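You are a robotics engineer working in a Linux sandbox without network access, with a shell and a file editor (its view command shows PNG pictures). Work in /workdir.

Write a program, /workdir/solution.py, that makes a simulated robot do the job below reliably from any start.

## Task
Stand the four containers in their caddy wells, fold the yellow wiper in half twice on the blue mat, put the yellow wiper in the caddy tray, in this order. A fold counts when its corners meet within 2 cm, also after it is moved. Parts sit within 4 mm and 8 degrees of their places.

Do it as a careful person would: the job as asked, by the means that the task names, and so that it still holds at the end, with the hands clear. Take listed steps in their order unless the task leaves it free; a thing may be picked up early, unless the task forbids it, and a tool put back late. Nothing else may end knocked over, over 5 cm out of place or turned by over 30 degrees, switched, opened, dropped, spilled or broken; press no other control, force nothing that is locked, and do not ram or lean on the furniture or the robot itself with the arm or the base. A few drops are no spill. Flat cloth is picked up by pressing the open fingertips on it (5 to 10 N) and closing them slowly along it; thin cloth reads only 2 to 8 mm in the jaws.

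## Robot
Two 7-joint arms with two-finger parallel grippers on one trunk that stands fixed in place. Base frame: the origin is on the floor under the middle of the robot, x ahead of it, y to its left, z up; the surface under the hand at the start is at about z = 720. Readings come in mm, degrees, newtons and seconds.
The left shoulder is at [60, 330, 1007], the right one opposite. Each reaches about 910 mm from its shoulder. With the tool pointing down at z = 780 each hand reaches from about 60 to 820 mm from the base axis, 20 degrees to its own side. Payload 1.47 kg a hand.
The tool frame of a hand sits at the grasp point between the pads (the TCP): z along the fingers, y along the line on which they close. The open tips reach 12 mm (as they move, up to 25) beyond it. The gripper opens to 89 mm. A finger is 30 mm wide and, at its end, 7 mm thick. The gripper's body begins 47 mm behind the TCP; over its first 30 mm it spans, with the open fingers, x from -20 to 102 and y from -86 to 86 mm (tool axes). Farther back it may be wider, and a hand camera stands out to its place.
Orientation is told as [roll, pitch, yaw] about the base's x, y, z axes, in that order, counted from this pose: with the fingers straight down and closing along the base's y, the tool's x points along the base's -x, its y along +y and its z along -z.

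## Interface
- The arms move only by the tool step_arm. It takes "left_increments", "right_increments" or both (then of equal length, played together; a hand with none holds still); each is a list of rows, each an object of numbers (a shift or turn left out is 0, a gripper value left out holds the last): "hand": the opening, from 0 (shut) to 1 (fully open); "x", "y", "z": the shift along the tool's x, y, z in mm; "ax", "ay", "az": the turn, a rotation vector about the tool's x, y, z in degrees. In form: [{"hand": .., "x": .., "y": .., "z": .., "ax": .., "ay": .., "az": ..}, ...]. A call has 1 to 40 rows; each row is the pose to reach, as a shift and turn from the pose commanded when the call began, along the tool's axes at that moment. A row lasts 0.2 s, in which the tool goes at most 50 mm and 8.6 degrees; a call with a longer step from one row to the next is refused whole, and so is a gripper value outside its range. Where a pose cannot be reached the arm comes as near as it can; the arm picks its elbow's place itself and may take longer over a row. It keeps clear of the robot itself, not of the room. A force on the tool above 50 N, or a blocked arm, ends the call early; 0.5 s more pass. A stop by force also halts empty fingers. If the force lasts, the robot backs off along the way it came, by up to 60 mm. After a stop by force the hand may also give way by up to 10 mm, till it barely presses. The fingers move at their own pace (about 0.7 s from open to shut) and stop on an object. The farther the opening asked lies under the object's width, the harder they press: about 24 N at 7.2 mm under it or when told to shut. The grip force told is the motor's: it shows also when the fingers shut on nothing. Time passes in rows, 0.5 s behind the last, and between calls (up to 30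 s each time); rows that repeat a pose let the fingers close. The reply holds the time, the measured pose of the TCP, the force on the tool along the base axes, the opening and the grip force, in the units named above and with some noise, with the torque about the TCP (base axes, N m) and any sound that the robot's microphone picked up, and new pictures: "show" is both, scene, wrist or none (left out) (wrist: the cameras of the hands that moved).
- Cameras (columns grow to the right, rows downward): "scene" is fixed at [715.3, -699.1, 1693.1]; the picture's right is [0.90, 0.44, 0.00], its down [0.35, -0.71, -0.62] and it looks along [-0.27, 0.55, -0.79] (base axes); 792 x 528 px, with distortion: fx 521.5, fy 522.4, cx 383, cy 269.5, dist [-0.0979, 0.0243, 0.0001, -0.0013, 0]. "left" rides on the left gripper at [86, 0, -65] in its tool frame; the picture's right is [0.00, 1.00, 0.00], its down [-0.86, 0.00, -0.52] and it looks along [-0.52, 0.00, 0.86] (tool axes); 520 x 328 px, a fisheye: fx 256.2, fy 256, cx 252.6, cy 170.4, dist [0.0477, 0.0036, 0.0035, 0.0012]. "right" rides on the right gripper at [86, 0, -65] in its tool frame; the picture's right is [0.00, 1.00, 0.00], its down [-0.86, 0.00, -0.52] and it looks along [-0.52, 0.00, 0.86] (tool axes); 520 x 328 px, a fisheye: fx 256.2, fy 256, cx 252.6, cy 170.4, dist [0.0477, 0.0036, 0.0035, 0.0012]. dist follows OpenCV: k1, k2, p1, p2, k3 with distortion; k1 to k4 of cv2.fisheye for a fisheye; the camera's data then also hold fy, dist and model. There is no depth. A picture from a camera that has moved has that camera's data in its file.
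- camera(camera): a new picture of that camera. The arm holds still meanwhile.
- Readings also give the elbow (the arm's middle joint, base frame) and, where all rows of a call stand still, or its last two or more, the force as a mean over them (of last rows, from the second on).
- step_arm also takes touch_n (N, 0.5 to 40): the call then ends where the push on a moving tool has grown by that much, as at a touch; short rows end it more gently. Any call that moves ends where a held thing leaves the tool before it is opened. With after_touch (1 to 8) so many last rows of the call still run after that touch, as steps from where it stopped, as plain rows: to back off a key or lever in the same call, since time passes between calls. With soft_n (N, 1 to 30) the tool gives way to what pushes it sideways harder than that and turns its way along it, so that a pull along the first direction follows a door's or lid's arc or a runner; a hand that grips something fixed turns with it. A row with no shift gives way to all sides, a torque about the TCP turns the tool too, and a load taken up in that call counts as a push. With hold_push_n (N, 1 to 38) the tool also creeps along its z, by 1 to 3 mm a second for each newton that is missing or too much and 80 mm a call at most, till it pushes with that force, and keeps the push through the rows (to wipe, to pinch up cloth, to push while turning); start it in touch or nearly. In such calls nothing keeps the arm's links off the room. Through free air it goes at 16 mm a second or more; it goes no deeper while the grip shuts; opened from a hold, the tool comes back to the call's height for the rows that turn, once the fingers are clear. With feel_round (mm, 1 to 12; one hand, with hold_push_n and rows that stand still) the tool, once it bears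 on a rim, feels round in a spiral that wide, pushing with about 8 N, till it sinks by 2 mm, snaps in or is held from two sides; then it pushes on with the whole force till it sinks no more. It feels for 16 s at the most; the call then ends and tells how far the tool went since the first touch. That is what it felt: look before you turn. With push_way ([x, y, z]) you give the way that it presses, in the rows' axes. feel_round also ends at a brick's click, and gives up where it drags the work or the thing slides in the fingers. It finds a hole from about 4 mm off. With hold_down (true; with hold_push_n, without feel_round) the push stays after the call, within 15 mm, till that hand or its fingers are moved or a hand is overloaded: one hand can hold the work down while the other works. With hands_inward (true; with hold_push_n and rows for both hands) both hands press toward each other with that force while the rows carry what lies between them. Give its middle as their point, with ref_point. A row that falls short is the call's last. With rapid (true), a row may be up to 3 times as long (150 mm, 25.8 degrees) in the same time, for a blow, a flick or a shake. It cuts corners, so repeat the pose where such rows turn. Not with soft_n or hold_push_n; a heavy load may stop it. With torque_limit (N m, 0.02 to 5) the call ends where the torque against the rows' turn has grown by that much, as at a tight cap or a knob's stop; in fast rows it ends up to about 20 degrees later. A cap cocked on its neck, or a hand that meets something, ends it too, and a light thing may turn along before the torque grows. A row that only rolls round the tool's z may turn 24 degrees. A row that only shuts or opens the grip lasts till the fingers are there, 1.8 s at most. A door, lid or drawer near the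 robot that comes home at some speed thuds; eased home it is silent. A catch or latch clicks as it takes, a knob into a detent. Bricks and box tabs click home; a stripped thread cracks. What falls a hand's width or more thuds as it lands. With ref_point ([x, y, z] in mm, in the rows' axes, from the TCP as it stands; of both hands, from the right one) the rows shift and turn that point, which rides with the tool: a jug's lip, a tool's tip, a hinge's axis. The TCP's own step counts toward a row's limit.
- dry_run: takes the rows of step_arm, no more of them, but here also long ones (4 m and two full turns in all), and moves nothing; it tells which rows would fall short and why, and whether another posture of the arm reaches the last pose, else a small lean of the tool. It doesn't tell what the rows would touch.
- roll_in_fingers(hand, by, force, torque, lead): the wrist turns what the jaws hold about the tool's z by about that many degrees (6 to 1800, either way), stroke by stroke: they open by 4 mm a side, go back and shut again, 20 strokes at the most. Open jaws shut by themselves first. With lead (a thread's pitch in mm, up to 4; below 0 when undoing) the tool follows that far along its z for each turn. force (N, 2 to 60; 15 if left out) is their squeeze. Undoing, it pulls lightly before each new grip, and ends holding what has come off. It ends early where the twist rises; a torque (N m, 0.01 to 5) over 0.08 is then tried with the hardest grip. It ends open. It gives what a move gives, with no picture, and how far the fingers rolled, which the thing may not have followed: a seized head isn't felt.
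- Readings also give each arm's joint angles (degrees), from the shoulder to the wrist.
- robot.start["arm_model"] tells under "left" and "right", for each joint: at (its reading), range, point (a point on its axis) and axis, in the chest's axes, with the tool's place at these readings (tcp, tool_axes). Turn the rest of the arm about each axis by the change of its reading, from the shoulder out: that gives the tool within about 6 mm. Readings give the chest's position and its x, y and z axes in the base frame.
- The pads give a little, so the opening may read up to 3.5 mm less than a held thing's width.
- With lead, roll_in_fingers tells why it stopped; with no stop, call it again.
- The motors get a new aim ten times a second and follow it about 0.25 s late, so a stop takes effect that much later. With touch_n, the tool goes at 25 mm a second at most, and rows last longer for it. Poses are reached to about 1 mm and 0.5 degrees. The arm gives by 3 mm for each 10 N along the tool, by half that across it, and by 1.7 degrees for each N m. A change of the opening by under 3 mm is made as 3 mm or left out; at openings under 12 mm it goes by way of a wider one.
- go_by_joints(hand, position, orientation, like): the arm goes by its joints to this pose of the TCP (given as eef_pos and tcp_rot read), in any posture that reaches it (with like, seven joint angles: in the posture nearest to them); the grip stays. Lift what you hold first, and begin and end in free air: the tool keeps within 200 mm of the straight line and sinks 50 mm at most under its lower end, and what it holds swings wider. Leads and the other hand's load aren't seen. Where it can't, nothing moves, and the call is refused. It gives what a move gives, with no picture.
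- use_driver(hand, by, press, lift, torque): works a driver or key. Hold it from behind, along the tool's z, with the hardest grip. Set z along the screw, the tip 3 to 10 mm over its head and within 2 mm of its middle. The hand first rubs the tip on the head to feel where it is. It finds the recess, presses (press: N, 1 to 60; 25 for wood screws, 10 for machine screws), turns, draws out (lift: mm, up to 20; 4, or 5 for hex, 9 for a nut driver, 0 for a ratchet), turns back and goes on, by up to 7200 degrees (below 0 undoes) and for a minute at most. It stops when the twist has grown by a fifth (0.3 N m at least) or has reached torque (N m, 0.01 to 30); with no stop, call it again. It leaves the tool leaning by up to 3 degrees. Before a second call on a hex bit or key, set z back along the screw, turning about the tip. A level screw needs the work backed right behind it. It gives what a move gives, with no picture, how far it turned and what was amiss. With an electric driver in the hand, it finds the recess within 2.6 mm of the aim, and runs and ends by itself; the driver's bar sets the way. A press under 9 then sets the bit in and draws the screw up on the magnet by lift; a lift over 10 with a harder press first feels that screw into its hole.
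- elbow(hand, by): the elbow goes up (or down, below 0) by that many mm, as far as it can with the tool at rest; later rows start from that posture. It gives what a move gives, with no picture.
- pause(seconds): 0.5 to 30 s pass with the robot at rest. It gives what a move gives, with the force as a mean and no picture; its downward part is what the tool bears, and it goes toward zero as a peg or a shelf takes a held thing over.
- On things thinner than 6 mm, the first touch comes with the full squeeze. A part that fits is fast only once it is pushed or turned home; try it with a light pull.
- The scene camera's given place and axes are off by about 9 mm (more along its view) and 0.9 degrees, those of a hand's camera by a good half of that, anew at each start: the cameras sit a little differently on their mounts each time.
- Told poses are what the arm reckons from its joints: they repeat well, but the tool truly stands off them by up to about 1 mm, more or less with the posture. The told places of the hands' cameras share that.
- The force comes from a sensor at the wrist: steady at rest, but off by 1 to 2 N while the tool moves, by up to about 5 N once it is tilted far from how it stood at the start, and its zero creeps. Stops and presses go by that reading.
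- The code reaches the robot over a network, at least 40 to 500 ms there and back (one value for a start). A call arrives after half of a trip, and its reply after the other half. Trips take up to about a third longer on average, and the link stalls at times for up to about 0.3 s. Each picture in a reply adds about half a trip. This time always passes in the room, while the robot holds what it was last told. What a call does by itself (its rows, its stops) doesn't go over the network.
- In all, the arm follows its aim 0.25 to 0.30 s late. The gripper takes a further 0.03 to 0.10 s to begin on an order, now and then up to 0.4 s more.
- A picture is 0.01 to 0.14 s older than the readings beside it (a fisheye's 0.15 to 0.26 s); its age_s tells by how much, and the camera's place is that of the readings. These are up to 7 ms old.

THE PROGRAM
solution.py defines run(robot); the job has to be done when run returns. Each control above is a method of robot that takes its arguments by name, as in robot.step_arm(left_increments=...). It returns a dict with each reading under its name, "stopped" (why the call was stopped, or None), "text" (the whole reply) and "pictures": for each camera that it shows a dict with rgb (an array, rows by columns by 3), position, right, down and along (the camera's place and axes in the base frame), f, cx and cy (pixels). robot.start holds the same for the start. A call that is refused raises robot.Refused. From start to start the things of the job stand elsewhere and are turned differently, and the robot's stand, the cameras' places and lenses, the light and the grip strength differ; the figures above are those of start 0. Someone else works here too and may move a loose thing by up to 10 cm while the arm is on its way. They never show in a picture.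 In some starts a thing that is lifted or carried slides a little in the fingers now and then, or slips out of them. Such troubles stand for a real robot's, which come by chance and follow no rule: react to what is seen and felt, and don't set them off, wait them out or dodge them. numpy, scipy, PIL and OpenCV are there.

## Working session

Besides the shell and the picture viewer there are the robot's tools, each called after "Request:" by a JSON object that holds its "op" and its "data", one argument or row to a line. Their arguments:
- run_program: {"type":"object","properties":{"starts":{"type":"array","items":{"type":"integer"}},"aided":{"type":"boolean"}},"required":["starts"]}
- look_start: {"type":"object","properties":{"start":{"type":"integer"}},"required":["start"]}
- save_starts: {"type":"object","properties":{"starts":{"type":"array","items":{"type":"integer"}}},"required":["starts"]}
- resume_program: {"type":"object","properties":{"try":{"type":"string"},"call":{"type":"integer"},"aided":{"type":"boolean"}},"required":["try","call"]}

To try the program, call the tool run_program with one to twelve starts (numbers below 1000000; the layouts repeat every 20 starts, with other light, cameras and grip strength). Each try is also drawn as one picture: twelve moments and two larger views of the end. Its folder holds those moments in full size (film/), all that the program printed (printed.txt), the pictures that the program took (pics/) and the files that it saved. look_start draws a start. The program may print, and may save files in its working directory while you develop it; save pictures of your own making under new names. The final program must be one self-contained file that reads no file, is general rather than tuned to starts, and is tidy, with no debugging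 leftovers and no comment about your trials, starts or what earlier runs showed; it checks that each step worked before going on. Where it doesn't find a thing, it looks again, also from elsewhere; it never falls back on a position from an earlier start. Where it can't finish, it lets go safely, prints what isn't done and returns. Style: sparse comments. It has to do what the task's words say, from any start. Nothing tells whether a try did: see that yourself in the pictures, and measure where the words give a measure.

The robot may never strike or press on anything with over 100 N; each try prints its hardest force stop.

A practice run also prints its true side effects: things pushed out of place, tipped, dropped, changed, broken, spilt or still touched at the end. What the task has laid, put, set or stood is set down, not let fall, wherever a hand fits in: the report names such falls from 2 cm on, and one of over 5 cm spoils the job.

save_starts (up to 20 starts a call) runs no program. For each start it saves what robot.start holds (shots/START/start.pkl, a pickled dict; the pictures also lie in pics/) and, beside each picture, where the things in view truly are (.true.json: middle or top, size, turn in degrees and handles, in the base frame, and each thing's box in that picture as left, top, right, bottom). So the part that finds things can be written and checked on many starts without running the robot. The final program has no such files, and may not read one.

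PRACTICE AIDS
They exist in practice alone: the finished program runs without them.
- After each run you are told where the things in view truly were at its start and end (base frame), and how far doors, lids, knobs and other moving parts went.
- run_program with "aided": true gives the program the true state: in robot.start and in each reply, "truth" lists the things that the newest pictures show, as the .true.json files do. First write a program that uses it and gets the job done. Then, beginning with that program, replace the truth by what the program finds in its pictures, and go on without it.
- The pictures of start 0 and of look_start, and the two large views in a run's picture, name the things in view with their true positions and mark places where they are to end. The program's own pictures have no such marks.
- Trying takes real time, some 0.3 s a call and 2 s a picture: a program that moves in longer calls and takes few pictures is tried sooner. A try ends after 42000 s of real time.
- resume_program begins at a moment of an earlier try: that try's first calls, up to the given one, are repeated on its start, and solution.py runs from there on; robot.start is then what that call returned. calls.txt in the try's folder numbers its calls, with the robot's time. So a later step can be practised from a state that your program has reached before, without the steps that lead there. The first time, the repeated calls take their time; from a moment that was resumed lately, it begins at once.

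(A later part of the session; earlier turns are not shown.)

Request:
{"op": "resume_program", "data": {
  "try": "022_start4",
  "call": 198,
  "aided": true
}}

```text
start 4: the program ran to its end; ended at 432 s after 32 calls; force stops 0; side effects: wk wiper is still touched; picture: runs/060_start4/film.png
truly, at the start (base frame, mm): rinse bottle middle [343.0, 574.0, 790.0], turned -36.0 degrees; swab canister middle [376.0, 434.0, 773.0], turned 156.0 degrees; duster can middle [426.0, 246.0, 782.0], turned -12.0 degrees; lens fluid vial middle [636.0, 189.0, 764.0], turned 6.0 degrees; yellow wiper middle [407.0, 59.0, 734.0], its own corners [[439.0, 111.0, 721.0], [511.0, 81.0, 739.0], [327.0, -43.0, 721.0], [357.0, 141.0, 721.0]], 33% lying open; blue mat top [480.0, 70.0, 720.0], turned -90.0 degrees; caddy tray top [420.0, -240.0, 724.0], turned -90.0 degrees; wipe-down caddy middle [456.0, -240.0, 737.0], turned -90.0 degrees; laser line leaflet middle [791.0, 50.0, 853.0], turned 90.0 degrees
truly, at the end (base frame, mm): rinse bottle middle [561.0, -158.0, 794.0], turned -37.0 degrees; swab canister middle [560.0, -335.0, 777.0], turned 156.0 degrees; duster can middle [561.0, -276.0, 786.0], turned -11.0 degrees; lens fluid vial middle [560.0, -220.0, 768.0], turned 7.0 degrees; yellow wiper middle [456.0, 146.0, 827.0], its own corners [[526.0, 158.0, 756.0], [519.0, 158.0, 755.0], [509.0, 177.0, 752.0], [523.0, 185.0, 772.0]], 7% lying open; blue mat top [480.0, 70.0, 720.0], turned -90.0 degrees; caddy tray top [420.0, -240.0, 724.0], turned -90.0 degrees; laser line leaflet middle [791.0, 50.0, 853.0], turned 90.0 degrees; wipe-down caddy middle [456.0, -240.0, 737.0], turned -90.0 degrees
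```

```bash
cd /workdir; cat runs/060_start4/log.txt | cut -c1-200; grep pause runs/060_start4/calls.txt | tail -3
```

```text
case {'path': ((250, 135, 0), (220, 90, 10), (140, 80, 20), (0, 14, 25))}
  pinch 44.00 {'left': (2.9, 9.9, 746.2), 'right': (2.3, 23.9, 746.3)}
  T fold hang [[443,-50,737],[441,-46,739],[437,251,740],[442,244,740]] d [5,297,9,294,301,290] 0.08
  T fold [[632,31,730],[621,33,731],[545,319,731],[559,316,732]] d [11,296,14,294,301,290] 0.09
  T fold [[657,42,721],[632,34,721],[554,320,721],[572,314,721]] d [26,296,19,285,296,286] 0.18
  T fold [[639,32,721],[624,33,721],[546,319,721],[559,316,721]] d [15,296,13,295,302,290] 0.28
  T fold [[569,13,722],[564,18,721],[485,303,721],[491,299,725]] d [7,296,8,296,302,290] 0.50
  T v1 once [[569,13,722],[564,18,721],[485,303,721],[491,299,725]] d [7,296,8,296,302,290] 0.52
  strip [458.3 139. ] 14.98 [149. 298.]
  pinch 84.00 {'left': (4.1, 23.9, 748.0), 'right': (3.5, 23.6, 746.7)}
  T fold hang [[537,143,754],[528,143,752],[519,163,748],[529,172,769]] d [9,22,25,34,28,34] 0.07
  SHORT right hand : row 4 (row 4: the arm would meet the other arm; short by 2.0 mm and 4.0 degrees) [[512, 166, 899, 196, 0, 0], [395, 134, 900, 356, 0, 0]] t 431.80
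TROUBLE Refused('row 1 steps farther than a row can; nothing moved')
  DUMP  None ['right hand out of reach, approached as far as the arm can: row 4 (row 4: the arm would meet the other arm; short by 2.0 mm and 4.0 degrees)']
     left [511.5 165.5 898.9 195.6   0.3   0.1] [-49.7  20.9  74.7 120.3 -24.6  56.2  53.7] [ 174.9  386.9 1276. ] 4.10
     right [395.1 134.3 900.4 355.5   0.2  -0.1] [ -78.   -39.2  118.3   95.7   36.9   68.2 -144.5] [  62.9 -120.  1218.1] 3.50
135 237.1 s pause
199 366.2 s pause
216 400.1 s pause
```

```bash
cd /workdir && ls && wc -l src/* dev/*.py && cat src/p1_base.py
```

```text
__pycache__
dev
mk.sh
pics
runs
shots
solution.py
src
start0
   241 src/p1_base.py
   369 src/p2_vision.py
   521 src/p3_bench.py
   375 src/p4_cloth.py
     9 dev/L.py
    14 dev/cm.py
    87 dev/dbg.py
    19 dev/e1.py
    21 dev/e10.py
    30 dev/e11.py
    30 dev/e12.py
    20 dev/e13.py
    31 dev/e14.py
    28 dev/e2.py
    25 dev/e3.py
    14 dev/e4.py
    39 dev/e5.py
    24 dev/e6.py
    22 dev/e7.py
    19 dev/e8.py
    14 dev/e9.py
    20 dev/geo.py
   204 dev/lib0.py
     6 dev/m1.py
    28 dev/m2.py
    18 dev/m3.py
    24 dev/m4.py
    46 dev/m5.py
    13 dev/mont.py
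     9 dev/pm.py
    21 dev/s1.py
    23 dev/sheet.py
    22 dev/t1.py
    39 dev/t2.py
    23 dev/t3.py
    13 dev/t4.py
    29 dev/t5.py
    12 dev/t_sag.py
    15 dev/vm.py
    24 dev/x1.py
    30 dev/x2.py
    15 dev/zm.py
  2586 total
"""Stand four containers in their wells, fold the wiper twice and put it in the tray.

Lengths are in mm, angles in degrees, all in the base frame.
"""
import itertools
from collections import namedtuple

import cv2
import numpy as np
from scipy import ndimage
from scipy.optimize import least_squares, minimize
from scipy.spatial.transform import Rotation

HANDS = ("left", "right")
SIDE = {"left": 1, "right": -1}
SHOULDER = {"left": np.array([60.0, 330.0, 1007.0]), "right": np.array([60.0, -330.0, 1007.0])}
ARM_SPAN, WRIST_BACK, WRIST_SIDE = 649.0, 247.0, 76.0
CAMERA_MOUNT = np.array([86.0, 0.0, -65.0])
JAW_SPAN, FINGERTIP = 89.0, 24.0
MAT_Z, MAT_DEPTH = 720.0, 410.0
VIEW_PITCH = 19.0

# A tool pose: yaw 0 has the camera on the robot's side, pitch tips the fingers toward the camera, roll sideways.
Pose = namedtuple("Pose", "x y z yaw pitch roll", defaults=(0.0, 0.0))


class Trouble(Exception):
    """A step did not work and may be tried again."""


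def heading(angle):
    return np.array([np.cos(np.radians(angle)), np.sin(np.radians(angle))])


def bearing(v):
    return np.degrees(np.arctan2(v[1], v[0]))


def wrap(angle, period=360.0):
    return (angle + period / 2) % period - period / 2


def norm(v):
    return np.linalg.norm(v, axis=-1)


def unit(v):
    return v / max(norm(v), 1e-9)


def lift(xy, z):
    xy = np.asarray(xy, float)
    return np.concatenate([xy, np.broadcast_to(z, xy.shape[:-1])[..., None]], -1)


def tool_axes(yaw, pitch=0.0, roll=0.0):
    return Rotation.from_euler("xyz", [roll, pitch, yaw], degrees=True).as_matrix() @ np.diag([-1.0, 1.0, -1.0])


def azimuth(hand, xy):
    return bearing(np.asarray(xy[:2]) - SHOULDER[hand][:2])


def wrist_turn(hand, pose):
    """Turn of the last joint from its middle, which has the camera pointing away from the shoulder."""
    return wrap(pose.yaw - azimuth(hand, pose) - 180)


def arm_span(hand, pose):
    """The distance from the shoulder to the wrist."""
    along = tool_axes(*pose[3:])[:, 2]
    q = np.array(pose[:3]) - WRIST_BACK * along - SHOULDER[hand]
    return np.hypot(q @ along, norm(q - (q @ along) * along) - WRIST_SIDE)


def reach_margin(hand, pose):
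    return min(ARM_SPAN - arm_span(hand, pose), arm_span(hand, pose) - 170)


def reachable(hand, pose, margin=12.0, turn=155.0):
    return reach_margin(hand, pose) > margin and abs(wrist_turn(hand, pose)) < turn


def within_reach(hand, pose):
    """The pose, tilted about the fingertips as far as the arm needs to reach it."""
    axes = tool_axes(*pose[3:])
    tips, hinge = pose[:3] + FINGERTIP * axes[:, 2], lift(heading(azimuth(hand, pose) - 90), 0)
    for tilt in np.arange(0, 36, 1.0) * np.sign(arm_span(hand, pose) - ARM_SPAN / 2):
        leaned = Rotation.from_rotvec(tilt * hinge, degrees=True).as_matrix() @ axes
        roll, pitch, yaw = Rotation.from_matrix(leaned * [-1, 1, -1]).as_euler("xyz", degrees=True)
        found = Pose(*(tips - FINGERTIP * leaned[:, 2]), pose.yaw + wrap(yaw - pose.yaw), pitch, roll)
        if reach_margin(hand, found) > 15:
            break
    return found


def view_pose(xy, height, yaw, pitch=VIEW_PITCH):
    """The pose that puts the hand's camera this high over a point of the mat."""
    return Pose(*(lift(xy, MAT_Z + height) - tool_axes(yaw, pitch) @ CAMERA_MOUNT), yaw, pitch)


class View:
    """A fisheye picture with its camera; `mount` corrects the camera's told place and axes."""

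    def __init__(self, picture, mount=np.zeros(6)):
        self.picture = picture
        self.rgb = np.asarray(picture["rgb"], np.float32)
        self.remount(mount)

    def remount(self, mount):
        told = np.array([self.picture[k] for k in ("right", "down", "along")], float).T
        self.origin = np.array(self.picture["position"], float) + told @ mount[:3]
        self.axes = told @ Rotation.from_rotvec(mount[3:], degrees=True).as_matrix()

    def _radius(self, t):
        k, s = self.picture["dist"], t * t
        return t * (1 + s * (k[0] + s * (k[1] + s * (k[2] + s * k[3]))))

    def project(self, points):
        c, q = self.picture, (np.asarray(points, float) - self.origin) @ self.axes
        r = np.maximum(np.hypot(q[..., 0], q[..., 1]), 1e-9)
        scale = self._radius(np.arctan2(r, q[..., 2])) / r
        return q[..., :2] * scale[..., None] * [c["f"], c["fy"]] + [c["cx"], c["cy"]]

    def rays(self, pixels):
        c = self.picture
        q = (np.asarray(pixels, float) - [c["cx"], c["cy"]]) / [c["f"], c["fy"]]
        r = np.maximum(norm(q), 1e-9)
        grid = np.linspace(0, 1.5, 600)
        t = np.interp(r, self._radius(grid), grid)
        return lift(q * (np.sin(t) / r)[..., None], np.cos(t)) @ self.axes.T

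    def on_plane(self, pixels, z):
        d = self.rays(pixels)
        return self.origin[:2] + d[..., :2] * ((z - self.origin[2]) / np.minimum(d[..., 2], -1e-3))[..., None]

    def sees(self, points, border):
        uv = self.project(points)
        return np.all((uv > border) & (uv < np.array(self.rgb.shape[1::-1]) - border), -1)

    def sample(self, image, points):
        """The image's values at these points of the room, zero outside the picture."""
        uv = self.project(points)
        count = uv.size // 2
        padded = np.zeros((-(-count // 512) * 512, 2), np.float32)
        padded[:count] = uv.reshape(-1, 2)
        out = cv2.remap(image, padded.reshape(-1, 512, 2), None, cv2.INTER_LINEAR)
        return out.reshape((-1,) + image.shape[2:])[:count].reshape(uv.shape[:-1] + image.shape[2:])


class Arms:
    """Straight moves in the base frame, for one hand or both."""

    def __init__(self, robot):
        self.robot = robot
        self.state = robot.start

    def read(self, hand, name):
        return np.array(self.state[f"{hand}_{name}"], float)

    def frame(self, hand):
        roll, pitch, yaw = self.read(hand, "tcp_rot")
        return self.read(hand, "eef_pos"), tool_axes(yaw, pitch, roll)

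    def pose(self, hand):
        """The measured pose, its yaw counted the way that the wrist is wound."""
        position, (roll, pitch, yaw) = self.read(hand, "eef_pos"), self.read(hand, "tcp_rot")
        wound = azimuth(hand, position) + 180 + SIDE[hand] * self.read(hand, "joint angles")[6]
        return Pose(*position, wound + wrap(yaw - wound), pitch, roll)

    def width(self, hand):
        return float(self.read(hand, "grip_width"))

    def rows(self, hand, poses, opening=None):
        position, axes = self.frame(hand)
        rows = []
        for pose in poses:
            shift = axes.T @ (np.array(pose[:3]) - position)
            turn = Rotation.from_matrix(axes.T @ tool_axes(*pose[3:])).as_rotvec(degrees=True)
            rows.append(dict(zip(("x", "y", "z", "ax", "ay", "az"), map(float, [*shift, *turn]))))
            if opening is not None:
                rows[-1]["hand"] = float(np.clip(opening / JAW_SPAN, 0, 1))
        return rows

    def send(self, rows, **options):
        self.state = self.robot.step_arm(**{f"{h}_increments": r for h, r in rows.items()}, **options)
        short(self)  #D
        return self.state["stopped"]

    def play(self, tracks, opening=None, **options):
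        for first in range(0, len(next(iter(tracks.values()))), 40):
            stopped = self.send({h: self.rows(h, t[first:first + 40], opening) for h, t in tracks.items()}, **options)
            if stopped:
                return stopped
        return None

    def move(self, goals, speed=200.0, opening=None, rest=0, **options):
        """Go straight to the goals, turning the wrists the way round that keeps off their stops."""
        legs, steps = {}, 1
        for hand, goal in goals.items():
            start = np.array(self.pose(hand))
            end = np.array(goal._replace(yaw=azimuth(hand, goal) + 180 + wrist_turn(hand, goal)))
            legs[hand] = start, end
            steps = max(steps, norm(end[:3] - start[:3]) / (0.2 * speed), norm(end[3:] - start[3:]) / 8)
        shares = np.r_[np.linspace(0, 1, int(np.ceil(steps)) + 1)[1:], np.ones(rest)]
        return self.play({h: [Pose(*(a + (b - a) * s)) for s in shares] for h, (a, b) in legs.items()},
                         opening, **options)

    def go(self, goals, **options):
        stopped = self.move(goals, **options)
        short = [h for h, goal in goals.items() if norm(self.read(h, "eef_pos") - goal[:3]) > 8]
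        if stopped or short:
            raise Trouble(f"a move ended early ({stopped or 'out of reach'})")

    def rise(self, hands, z, **options):
        low = {h: self.pose(h)._replace(z=z) for h in hands if self.pose(h).z < z - 2}
        if low:
            self.move(low, **options)

    def grip(self, hands, opening):
        return self.send({h: [{"hand": float(np.clip(opening / JAW_SPAN, 0, 1))}] for h in hands})

    def feel_down(self, hand, z, force=4.0, speed=12.0):
        """Lower the hand to z or to a touch; tells whether it touched."""
        return bool(self.move({hand: self.pose(hand)._replace(z=z)}, speed=speed, touch_n=force))

    def park(self, hands):
        """Bring the hands to their own sides, with the elbows up."""
        homes = {h: Pose(380.0, 550.0 if h == "left" else -480.0, 1020.0, 180.0) for h in hands}
        away = [h for h in hands if norm(self.read(h, "eef_pos") - homes[h][:3]) > 10]
        self.rise(away, 930.0)
        if away:
            self.move({h: homes[h] for h in away}, speed=240)
        for hand in away:
            if abs(self.read(hand, "joint angles")[2]) > 35 or norm(self.read(hand, "eef_pos") - homes[hand][:3]) > 10:
                like = [-SIDE[hand] * azimuth(hand, homes[hand]), -20, 0, 125, 0, 75, 0]
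                try:
                    self.state = self.robot.go_by_joints(hand=hand, position=list(homes[hand][:3]),
                                                         orientation=[0, 0, 180], like=[float(a) for a in like])
                except self.robot.Refused:
                    pass
```

```bash
cd /workdir && cat src/p4_cloth.py && cat dev/m3.py dev/dbg.py mk.sh
```

```text
# ---------------------------------------------------------------- the wiper

PINCH_OPENINGS, PINCH_BACK, PINCH_IN = (44.0, 53.0, 62.0), 27.0, 14.0
ONE_LAYER = 3.3
TOUCH_Z = 750.0
LAY_YAWS = (90, 270, 30, 180, 135, 225)

# Two hands on a line that runs from the right to the left one. `left` and `right` are their yaws counted from that
# line, so that 0 and 180 have the cameras face each other; `lean` tips the fingers across the line.
Pair = namedtuple("Pair", "x y line gap z left right lean", defaults=(0.0, 180.0, 0.0))


def pair_poses(pair):
    poses = {}
    for hand in HANDS:
        turn = getattr(pair, hand)
        spot = np.array(pair[:2]) + SIDE[hand] * pair.gap / 2 * heading(pair.line)
        poses[hand] = Pose(*spot, pair.z, pair.line + turn, 0.0, -pair.lean * np.cos(np.radians(turn)))
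    return poses


def shifted(pair, ahead, **changes):
    """The pair, moved across its line."""
    x, y = np.array(pair[:2]) + ahead * heading(pair.line - 90)
    return pair._replace(x=x, y=y, **changes)


class Wiper:
    """Looks at the wiper and handles it with one hand or both."""

    def __init__(self, bench):
        self.bench, self.arms = bench, bench.arms
        self.spot = bench.heap.mean(0) if len(bench.heap) else np.array([bench.middle, 0.0])
        self.near_edge = bench.middle - MAT_DEPTH / 2
        self.lane = max(0.0, bench.caddy[1] + 340)
        bench.heap = np.zeros((0, 2))

    def look(self, tag="", hands=HANDS, height=400):
        """The wiper's outline, from over its middle."""
        for attempt in range(4):
            options = [(h, view_pose(self.spot, height + 15 * attempt, yaw)) for h in hands for yaw in (180, 150, 210)]
            hand, pose = max(options, key=lambda o: min(reach_margin(*o), 40) - 0.1 * abs(o[1].yaw - 180) - SIDE[o[0]])
            self.make_room([h for h in hands if h != hand], self.spot[1])
            outline = Outline(self.bench.look_from({hand: pose})[hand], self.spot, self.near_edge)
            shift, self.spot = norm(outline.middle - self.spot), outline.middle
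            show(tag, outline, self)  #D
            if outline.whole and shift < 90:
                break
        return outline

    def make_room(self, hands, y):
        """Take these hands well to their own sides of y."""
        aside = {h: self.arms.pose(h)._replace(x=400, y=y + 350 * SIDE[h], z=980, pitch=0, roll=0) for h in hands
                 if SIDE[h] * (self.arms.pose(h).y - y) < 330}
        self.arms.rise(aside, TRAVEL_Z)
        if aside:
            self.arms.move({h: p._replace(yaw=azimuth(h, p) + 180 + np.clip(wrist_turn(h, p), -110, 110))
                            for h, p in aside.items()}, speed=240)

    def held(self, hand):
        return 0.9 < self.arms.width(hand) < 30

    def can_pinch(self, hand, pose):
        bench = self.bench
        return (reachable(hand, pose) and reachable(hand, pose._replace(z=880.0)) and pose.x > self.near_edge + 10
                and bench.clearance([pose], PINCH_OPENINGS[0], bench.obstacles())[0] > 5)

    def pinch(self, poses, openings=PINCH_OPENINGS, push=7):
        """Press the open fingertips on the cloth and shut them along it, wider where that gathered nothing."""
        arms = self.arms
        arms.rise(poses, 880.0)
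        arms.go({h: p._replace(z=880.0) for h, p in poses.items()}, opening=openings[0], speed=240)
        for opening in openings:
            arms.go({h: p._replace(z=775.0) for h, p in poses.items()}, opening=opening)
            arms.move({h: p._replace(z=TOUCH_Z + 2) for h, p in poses.items()}, speed=80)
            ramp = [opening] * 4 + list(np.arange(opening - 9, 13, -9)) + [0.0]
            arms.send({h: [{"hand": float(w / JAW_SPAN)} for w in ramp] for h in poses}, hold_push_n=push)
            note("  pinch", opening, {h: (arms.width(h), float(arms.read(h, "gripper_force")), float(arms.pose(h).z)) for h in poses})  #D
            poses = {h: p for h, p in poses.items() if not self.held(h)}
            if not poses:
                return
        raise Trouble("the fingers gathered no cloth")

    def release(self, hands, opening=40.0):
        self.arms.grip(hands, opening)
        self.arms.rise(hands, 860.0)

    def let_go(self):
        """Draw whatever is still held down onto the mat and open the hands."""
        arms = self.arms
        holding = [h for h in HANDS if self.held(h)]
        free = [h for h in HANDS if h not in holding]
        if free:
            self.release(free)
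        if holding:
            poses = {h: arms.pose(h) for h in holding}
            middle = np.mean([p[:3] for p in poses.values()], 0)
            shift = np.array([min(self.bench.middle, 540), self.lane + 120]) - middle[:2]
            shift = shift * min(1, (middle[2] - TOUCH_Z) / max(norm(shift), 1))
            self.make_room(free, middle[1] + shift[1] / 2)
            arms.move({h: Pose(*(p[:2] + shift), TOUCH_Z + 10, p.yaw) for h, p in poses.items()}, speed=110)
            self.spot = middle[:2] + shift / 2
            self.release(holding, 49)

    def pair(self):
        left, right = (self.arms.pose(h) for h in HANDS)
        middle, across = (np.array(left[:3]) + right[:3]) / 2, np.array(left[:2]) - right[:2]
        line = wrap(bearing(across) - 90) + 90
        return Pair(*middle[:2], line, norm(across), middle[2], left.yaw - line, right.yaw - line)

    def sweep(self, pairs, speed=110.0):
        """Move both hands through these places, holding the wiper."""
        tracks = {h: [] for h in HANDS}
        for a, b in zip(np.array(pairs), np.array(pairs[1:])):
            way = Pair(*(b - a))
            turn = max(abs(way.line + way.left), abs(way.line + way.right), abs(way.line)) + abs(way.lean)
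            steps = int(np.ceil(max(norm([way.x, way.y, way.gap, way.z]) / (0.2 * speed), turn / 6, 1)))
            for share in np.linspace(0, 1, steps + 1)[1:]:
                for hand, pose in pair_poses(Pair(*(a + (b - a) * share))).items():
                    tracks[hand].append(within_reach(hand, pose))
        stopped = self.arms.play(tracks)
        if stopped or not all(self.held(h) for h in HANDS):
            raise Trouble(f"the wiper slipped out ({stopped})")
        if any(norm(self.arms.read(h, "eef_pos") - tracks[h][-1][:3]) > 10 for h in HANDS):
            raise Trouble("the hands fell short")


class Spreading:
    """Lays the wiper out flat: one hand finds a corner, the other a neighbouring one, and both draw it onto the mat."""

    def __init__(self, wiper):
        self.wiper, self.arms, self.bench = wiper, wiper.arms, wiper.bench
        self.lay_yaws = itertools.cycle(LAY_YAWS)
        self.last_held = None
        self.last_area, self.stuck = 0.0, 0

    def stretch(self, pair):
        """Draw the hands apart till the cloth between them is taut."""
        def pull():
            return (self.arms.read("right", "force") - self.arms.read("left", "force"))[:2] @ heading(pair.line) / 2
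        slack = pull()
        while pull() - slack < 0.9 and pair.gap < 385:
            wider = pair._replace(gap=pair.gap + (12 if pair.gap < 240 or pair.gap > 290 else 6))
            self.wiper.sweep([pair, wider], 50)
            pair = wider
        note("  stretch", pair.gap, pull(), slack)  #D
        return pair._replace(gap=pair.gap - 4)

    def hang_and_lay(self, way):
        """Let the wiper hang taut from both hands, then draw it onto the mat, this way along x."""
        wiper, arms = self.wiper, self.arms
        centre = min(self.bench.middle - 10, wiper.near_edge + 175)
        arms.move({h: arms.pose(h)._replace(z=800.0) for h in HANDS}, speed=100)
        start = wiper.pair()
        hang = Pair(np.clip(start.x, 330, 520), wiper.lane, 90, np.clip(start.gap - 4, 228, 250), 1055,
                    180 * (start.left > 90))
        wiper.sweep([start, start._replace(z=900.0, gap=hang.gap), hang], 140)
        hang = self.stretch(hang)
        peek("hang")  #D
        top = hang._replace(x=centre - way * 185, z=1030)
        low = hang._replace(x=centre + way * 105, z=775)
        wiper.sweep([hang, top, shifted(low, -way * 22), low, shifted(low, -way * 5, z=TOUCH_Z)])
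        arms.send({h: [{"hand": 0.0}] * 4 for h in HANDS}, hold_push_n=3)
        rows, shares = {}, np.linspace(0, 1, 7)[1:]
        for hand in HANDS:
            here = arms.pose(hand)
            rows[hand] = arms.rows(hand, [here._replace(x=here.x + way * 26 * s) for s in shares])
            for row, share in zip(rows[hand], shares):
                row["hand"] = float(max(0.15, 0.55 * share))
        arms.send(rows, hold_push_n=3)
        arms.rise(HANDS, 860.0)
        wiper.spot, self.last_held = np.array([centre, wiper.lane]), np.array(low[:2])

    @staticmethod
    def corner_pose(corner, toward):
        """The pinch at a corner that gathers a pleat along the edge which leads in this direction."""
        k = np.argmax(corner.legs @ toward)
        along = corner.legs[k]
        inward = heading(bearing(along) + (90, -90)[k])
        slant = corner.legs[1 - k] @ along / max(corner.legs[1 - k] @ inward, 0.4)
        spot = corner.tip + PINCH_BACK * inward + (PINCH_IN + PINCH_BACK * np.clip(slant, 0, 1)) * along
        return Pose(*spot, TOUCH_Z, bearing(along) + 180)

    def edge_pinches(self, outline):
        """The best pinches at both ends of one edge, with the way along x that their tips will point."""
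        best = None
        for left, right in itertools.permutations(outline.corners()[:6], 2):
            span = left.tip - right.tip
            k = np.argmax(right.legs @ span)
            aligned = min(right.legs[k] @ unit(span), -left.legs[1 - k] @ unit(span))
            poses = {"left": self.corner_pose(left, -span), "right": self.corner_pose(right, span)}
            score = min(left.quality, right.quality, 0.6) - max(abs(norm(span) - CLOTH) - 5, 0) / 100 - 5 * (1 - aligned)
            if score > 0.15 and norm(span) > 255 and abs(wrap(bearing(span) - 90)) < 100:
                score += 0.3 * unit(span)[1]
                if self.last_held is not None:
                    score += norm((left.tip + right.tip) / 2 - self.last_held) / 1500
                if all(self.wiper.can_pinch(h, p) for h, p in poses.items()) and (best is None or score > best[0]):
                    best = score, poses, (1, -1)[k]
        note("  edge", best and (round(best[0], 2), best[2]))  #D
        return best and best[1:]

    def take_corner(self, outline):
        """Pinch the cleanest corner with the left hand, rather not the one that it held last."""
        wiper = self.wiper
        options = [(c.quality, self.corner_pose(c, leg)) for c in outline.corners() for leg in c.legs]
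        options = [(q + (0 if self.last_held is None else norm(p[:2] - self.last_held) / 600)
                    - abs(wrist_turn("left", p)) / 5000, p) for q, p in options if wiper.can_pinch("left", p)]
        if not options:
            raise Trouble("no corner of the wiper can be taken")
        quality, pose = max(options, key=lambda o: o[0])
        note("  single", quality, np.array(pose))  #D
        wiper.make_room(["right"], min(pose.y, -100))
        wiper.pinch({"left": pose})
        self.arms.go({"left": pose._replace(z=900.0)}, speed=140)

    def draw_out(self, yaw):
        """Let the wiper hang from the left hand and draw it out to the left; gives the place of the held corner."""
        wiper = self.wiper
        x, y = min(self.bench.middle - 10, 535), max(-100, self.bench.caddy[1] + 160)
        top = Pose(min(x, 470), y + 10, 1115, yaw)
        wiper.make_room(["right"], y)
        for pose in (top, top._replace(y=y + 25, z=1085), Pose(x, y + 230, 925, yaw), Pose(x, y + 390, 790, yaw)):
            self.arms.go({"left": pose}, speed=150)
        if not wiper.held("left"):
            raise Trouble("the wiper slipped out")
        wiper.spot = np.array([x, y + 170])
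        return np.array([x, y + 390])

    def neighbour(self, outline, held):
        """The pinch at a bare corner whose edge leads to the held one, with the way that its tip will point."""
        best = None
        for corner in outline.corners():
            span = held - corner.tip
            k = np.argmax(corner.legs @ span)
            score = corner.quality - 2 * max(0.93 - corner.legs[k] @ unit(span), 0)
            pose = self.corner_pose(corner, span)
            if 170 < norm(span) < 285 and score > (best[0] if best else 0.4) and self.wiper.can_pinch("right", pose):
                best = score, pose, (1, -1)[k]
        note("  neighbour", best and (round(best[0], 2), np.array(best[1]), best[2]))  #D
        return best and best[1:]

    def by_one_corner(self, outline):
        wiper, arms = self.wiper, self.arms
        self.take_corner(outline)
        for _ in range(3 if arms.width("left") < ONE_LAYER else 1):
            held = self.draw_out(next(self.lay_yaws))
            found = self.neighbour(wiper.look("kite", ["right"]), held)
            if found:
                pose, way = found
                if norm(pose[:2] - held) < 225:
                    arms.move({"left": arms.pose("left")._replace(yaw=max(arms.pose("left").yaw, 230))})
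                wiper.pinch({"right": pose})
                if arms.width("right") < ONE_LAYER:
                    return self.hang_and_lay(way)
                wiper.release(["right"])
        arms.move({"left": arms.pose("left")._replace(z=TOUCH_Z + 2)})
        wiper.release(["left"], 49)
        self.last_held = held

    def toss(self, outline):
        """Lift the wiper by the middle of its top layer, so that its folds fall open, and draw it onto the mat."""
        wiper, arms = self.wiper, self.arms
        spots = plane_grid(outline.middle, 150, 15.0).reshape(-1, 2)
        spots = spots[outline.at(outline.depth, spots) > 22]
        spots = spots[np.argsort(norm(spots - outline.middle))]
        options = ((hand, Pose(*spot, TOUCH_Z, yaw)) for spot in spots for hand in HANDS for yaw in (180, 270, 90))
        hand, pose = next((o for o in options if wiper.can_pinch(*o)), (None, None))
        if hand is None:
            raise Trouble("the wiper cannot be taken where it lies")
        wiper.make_room([h for h in HANDS if h != hand], pose.y)
        wiper.pinch({hand: pose})
        x, way = min(self.bench.middle - 10, 520), SIDE[hand]
        arms.move({hand: within_reach(hand, pose._replace(z=1100.0))}, speed=140)
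        wiper.make_room([h for h in HANDS if h != hand], wiper.lane)
        for y, z in ((-100, 1100), (-100, 1020), (150, TOUCH_Z + 10)):
            arms.go({hand: within_reach(hand, Pose(x, wiper.lane + 50 + way * y, z, pose.yaw))}, speed=150)
        wiper.release([hand], 49)
        wiper.spot = np.array([x, wiper.lane + 50])

    def step(self, outline):
        """One round of spreading; where the last one left a hem as it was, the wiper is laid on its other face."""
        pinches = self.edge_pinches(outline)
        same = abs(outline.area - self.last_area) < 0.02 * CLOTH ** 2
        self.stuck, self.last_area = self.stuck + 1 if same else 0, outline.area
        note("  area", outline.area / CLOTH ** 2, "stuck", self.stuck, "t", self.arms.state["t"])  #D
        if self.stuck >= 3 or self.bench.in_tray(outline.points, -10).any():
            self.toss(outline)
        elif pinches and self.stuck < 2:
            self.wiper.pinch(pinches[0])
            self.hang_and_lay(-pinches[1] if self.stuck else pinches[1])
        else:
            self.by_one_corner(outline)


class Folding:
    """Folds the wiper in half by lifting it at both ends of the fold line and laying the halves down together."""

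    def __init__(self, wiper):
        self.wiper, self.arms, self.bench = wiper, wiper.arms, wiper.bench

    @staticmethod
    def square(outline):
        """The corners of the wiper if it lies flat: far right, far left, near left and near right."""
        tips = np.array([c.tip for c in outline.corners()[:4] if c.quality > 0.3])
        if len(tips) < 4:
            return None
        tips = tips[np.argsort(wrap(bearing((tips - tips.mean(0)).T) - 90))]
        sides = norm(tips - np.roll(tips, -1, 0))
        note("  square", tips.round().tolist(), sides, norm(tips[:2] - tips[2:]), outline.area / CLOTH ** 2)  #D
        return tips if np.all(np.abs(sides - CLOTH + 1) < 9) and outline.area > 0.95 * CLOTH ** 2 else None

    def fold(self, way, goal, path):
        """Lift the pinched fold line till both halves hang, and lay them down so that the fingertips end at the goal."""
        wiper = self.wiper
        take = wiper.pair()
        hang = take._replace(z=TOUCH_Z + 151)
        wiper.sweep([take, hang], 80)
        peek("fold hang")  #D
        pairs = [shifted(goal, way * (FINGERTIP * np.sin(np.radians(lean)) - back), lean=-way * lean,
                         z=MAT_Z + height + FINGERTIP * np.cos(np.radians(lean))) for back, height, lean in path]
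        for a, b in zip([hang] + pairs, pairs):
            wiper.sweep([a, b], 80)
            peek("fold")  #D
        wiper.release(HANDS, 22)
        wiper.spot = np.array(shifted(goal, -way * CLOTH / 5)[:2])

    def first(self, tips, path):
        left, right = (tips[1] + tips[2]) / 2, (tips[0] + tips[3]) / 2
        take = Pair(*(left + right) / 2, bearing(left - right), norm(left - right) - 2 * PINCH_IN, TOUCH_Z, 180, 180)
        centre = take._replace(x=max(460, self.wiper.near_edge + 130), y=self.wiper.lane + 40, line=105)
        self.wiper.pinch(pair_poses(take), (44.0,), 8)
        self.fold(-1, shifted(centre, -62), path)

    def strip(self, outline):
        """The middle, direction, length and width of the folded wiper."""
        middle, turn = outline.box()
        reach = np.array([np.median(outline.extent(middle, turn + a, np.linspace(-50, 50, 11))) for a in (0, 90, 180, 270)])
        middle = middle + turned((reach[:2] - reach[2:]) / 2, turn)
        note("  strip", middle, turn, reach[:2] + reach[2:])  #D
        return middle, turn, reach[:2] + reach[2:]

    def second(self, outline, path, opening=84.0, gap=122.0, ahead=0.0, push=8):
        wiper = self.wiper
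        middle, turn, size = self.strip(outline)
        take = shifted(Pair(*middle, turn, gap, TOUCH_Z, 180, 0), ahead)
        wiper.arms.rise(HANDS, TRAVEL_Z)
        wiper.arms.move({h: p._replace(y=p.y + 110 * SIDE[h] * (h == "left"), z=TRAVEL_Z) for h, p in pair_poses(take).items()}, opening=opening)
        wiper.pinch(pair_poses(take), (opening,), push)
        self.fold(1, take._replace(x=self.bench.caddy[0] + 15, y=wiper.lane - 20, line=20), path)

    def store(self, outline, depth=26.0, push=6, roll=5.0, height=36.0):
        """Scoop up the fold and draw the wiper low over the rim into the tray, so that its layers stay as they lie."""
        wiper, arms = self.wiper, self.arms
        start, heads, size = self.strip(outline)
        tray, turn = self.bench.caddy[:2], self.bench.caddy[2]
        openings = [44.0] * 4 + [38.0, 32.0, 26.0, 20.0, 14.0, 0.0]
        poses = [Pose(*(start + turned([0, depth - max(w, 8) / 2 - size[1] / 2], heads)), TOUCH_Z + 3, heads + 180, 0, -roll)
                 for w in openings]
        wiper.make_room(["left"], start[1])
        arms.rise(["right"], 880.0)
        for z, speed in ((880.0, 240), (775.0, 200), (poses[0].z, 80)):
            arms.go({"right": poses[0]._replace(z=z)}, opening=openings[0], speed=speed)
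        arms.send({"right": [dict(row, hand=w / JAW_SPAN) for row, w in zip(arms.rows("right", poses), openings)]}, hold_push_n=push)
        peek("scoop %.1f" % arms.width("right")); self.bench.look("right")  #D
        z = MAT_Z + FINGERTIP + height
        arms.go({"right": Pose(*(poses[-1][:2] + 10 * heading(heads - 90)), z, heads + 180, 0, -10)}, speed=50)
        for spot, z, lean in (((-10, 170), z, 20), ((-10, -55), z, 20), ((-10, -80), 758, 25)):
            arms.go({"right": Pose(*(tray + turned(spot, turn)), z, turn + 180, 0, -lean)}, speed=70)
            peek("store")  #D
            if not wiper.held("right"):
                raise Trouble("the wiper slipped out")
        wiper.release(["right"], 22)
        wiper.spot = tray
P1 = ((200, 145, 10), (175, 115, 20), (135, 103, 25), (0, 12, 25))
P = ((250, 135, 0), (220, 90, 10), (140, 80, 20), (0, 14, 25))
CASES = [dict(path=P), dict(path=P, opening=78.), dict(path=P, opening=88., gap=130)]
def run(robot):
    case = pick_case(CASES, 60)
    b = load_bench(robot, "/workdir/runs/022_start4/bench.pkl")
    w = Wiper(b); f = Folding(w); w.spot = np.array([440., 160.])
    try:
        if b.arms.state["t"] < 380:
            f.first(np.array([[587.0, -46.0], [583.0, 244.0], [291.0, 248.0], [293.0, -45.0]]), P1)
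            robot.pause(seconds=0.5)
        f.second(w.look("once"), **case)
        robot.pause(seconds=0.5)
        o = w.look("twice")
        f.store(o)
        o = w.look("tray", ["right"]); f.strip(o)
    except Exception as t:
        note("TROUBLE", repr(t)); dump(b.arms)


import pickle, time
np.set_printoptions(precision=1, suppress=True, linewidth=200)
_log = open("log.txt", "w")
_D = dict(n=0, truth={}, t0=time.time())
def note(*a):
    print(*[("%.2f" % x if isinstance(x, (float, np.floating)) else x) for x in a], file=_log, flush=True)
def keep(hand, reply, mount):
    _D["n"] += 1
    for t in reply.get("truth") or []:
        _D["truth"][t["name"]] = t
    pickle.dump((reply["pictures"][hand], mount, reply.get("truth")), open("v%03d_%s.pkl" % (_D["n"], hand), "wb"))
def off(c, spot):
    t = _D["truth"].get(c.name)
    return "v%d" % _D["n"], (np.round(spot - t["centre"][:2], 1).tolist() if t else None)
def corners_true():
    t = _D["truth"].get("yellow wiper")
    return np.array(t["own_corners"]) if t else None
def tell(tag):
    C = corners_true()
    if C is not None:
        note("  T", tag, str(C.astype(int).tolist()).replace(" ", ""), "d", str(np.r_[norm(C - np.roll(C, -1, 0)), norm(C[:2] - C[2:])].round().astype(int).tolist()).replace(" ", ""), _D["truth"]["yellow wiper"]["lies_open"])
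def peek(tag):
    if _D.get("aided"):
        r = _D["robot"].camera(camera="scene")
        for t in r.get("truth") or []:
            _D["truth"][t["name"]] = t
        tell(tag)
_look = Bench.look
def _look2(self, hand):
    _D["robot"], _D["aided"] = self.robot, "truth" in self.robot.start
    _D["view"] = _look(self, hand)
    return _D["view"]
Bench.look = _look2
def show(tag, o, w):
    v = _D["view"]; c = o.middle; H = 225
    im = np.ascontiguousarray(v.sample(v.rgb, lift(plane_grid(c, H, 1.0), 722))[::-1, ::-1, ::-1]).astype(np.uint8)
    px = lambda p: (int(round(H - (p[1] - c[1]))), int(round(H - (p[0] - c[0]))))
    for k in o.corners():
        cv2.putText(im, "%d" % (k.quality * 100), px(k.tip - 16 * k.legs.sum(0) + [-5, 10]), 0, .5, (255, 255, 255), 1)
    C = corners_true()
    for i, p in enumerate(C if C is not None else []):
        cv2.circle(im, px(p), 2, (0, 0, 255), -1); cv2.putText(im, str(i), px(p + [3, -3, 0]), 0, .5, (0, 0, 255), 1)
    cv2.putText(im, "v%d %s (%d,%d)" % (_D["n"], tag, *c), (3, 16), 0, .55, (0, 255, 0), 2)
    cv2.imwrite("c%03d.png" % _D["n"], im)
    tell("v%d %s" % (_D["n"], tag))
def save_bench(b):
    pickle.dump((b.mounts, b.middle, b.caddy, b.heap), open("bench.pkl", "wb"))
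def load_bench(robot, path):
    b = Bench(robot)
    b.arms.state = robot.pause(seconds=0.5)
    b.mounts, b.middle, b.caddy, b.heap = pickle.load(open(path, "rb"))
    b.seated = set(CONTAINERS)
    _D["robot"], _D["aided"] = robot, "truth" in robot.start
    return b
def pairs_true(tag):
    C = corners_true()
    if C is not None:
        note("  P", tag, {"%d%d" % (i, j): (C[i] - C[j]).astype(int).tolist() for i in range(4) for j in range(i) if norm(C[i] - C[j]) < 70})
def dump(arms, tag=""):
    note("  DUMP", tag, arms.state["stopped"], [l for l in arms.state["text"].split("\n") if not l.startswith(("left_", "right_", "chest", "t:", "left joints", "right joints"))])
    for h in HANDS:
        note("    ", h, np.array(arms.pose(h)), arms.read(h, "joint angles"), arms.read(h, "elbow"), arms.width(h))
def pick_case(cases, first):
    import os
    case = cases[int(os.path.basename(os.getcwd())[:3]) - first]
    note("case", case)
    return case
def short(arms):
    for l in arms.state["text"].split("\n"):
        if "out of reach" in l or "left the tool" in l or "blocked" in l:
            note("  SHORT", l.replace("out of reach, approached as far as the arm can", "")[:150], [np.round(arms.pose(h)).astype(int).tolist() for h in HANDS], "t", arms.state["t"])
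def closeups(w, f, o, tag, yaws=(270, 225, 180)):
    b, arms = w.bench, w.arms
    middle, turn, size = f.strip(o)
    stack = middle + turned(size / 2, turn)
    for yaw in yaws:
        pose = view_pose(stack + 100 * heading(turn + yaw + 180), 79, turn + yaw, -20)
        hands = [h for h in ("right", "left") if reachable(h, pose) and reachable(h, pose._replace(z=900))]
        if hands and b.clearance([pose], 89, b.obstacles())[0] > 4:
            h = hands[0]
            w.make_room([k for k in HANDS if k != h], pose.y)
            arms.rise([h], 900)
            arms.move({h: pose._replace(z=900)}, opening=89); arms.move({h: pose}, rest=2)
            b.look(h); note("  close", tag, yaw, "v%d" % _D["n"])
            arms.rise([h], 900)
#!/bin/sh
cd /workdir; cat src/p*.py dev/dbg.py "$@" > solution.py; python3 -m py_compile solution.py
```

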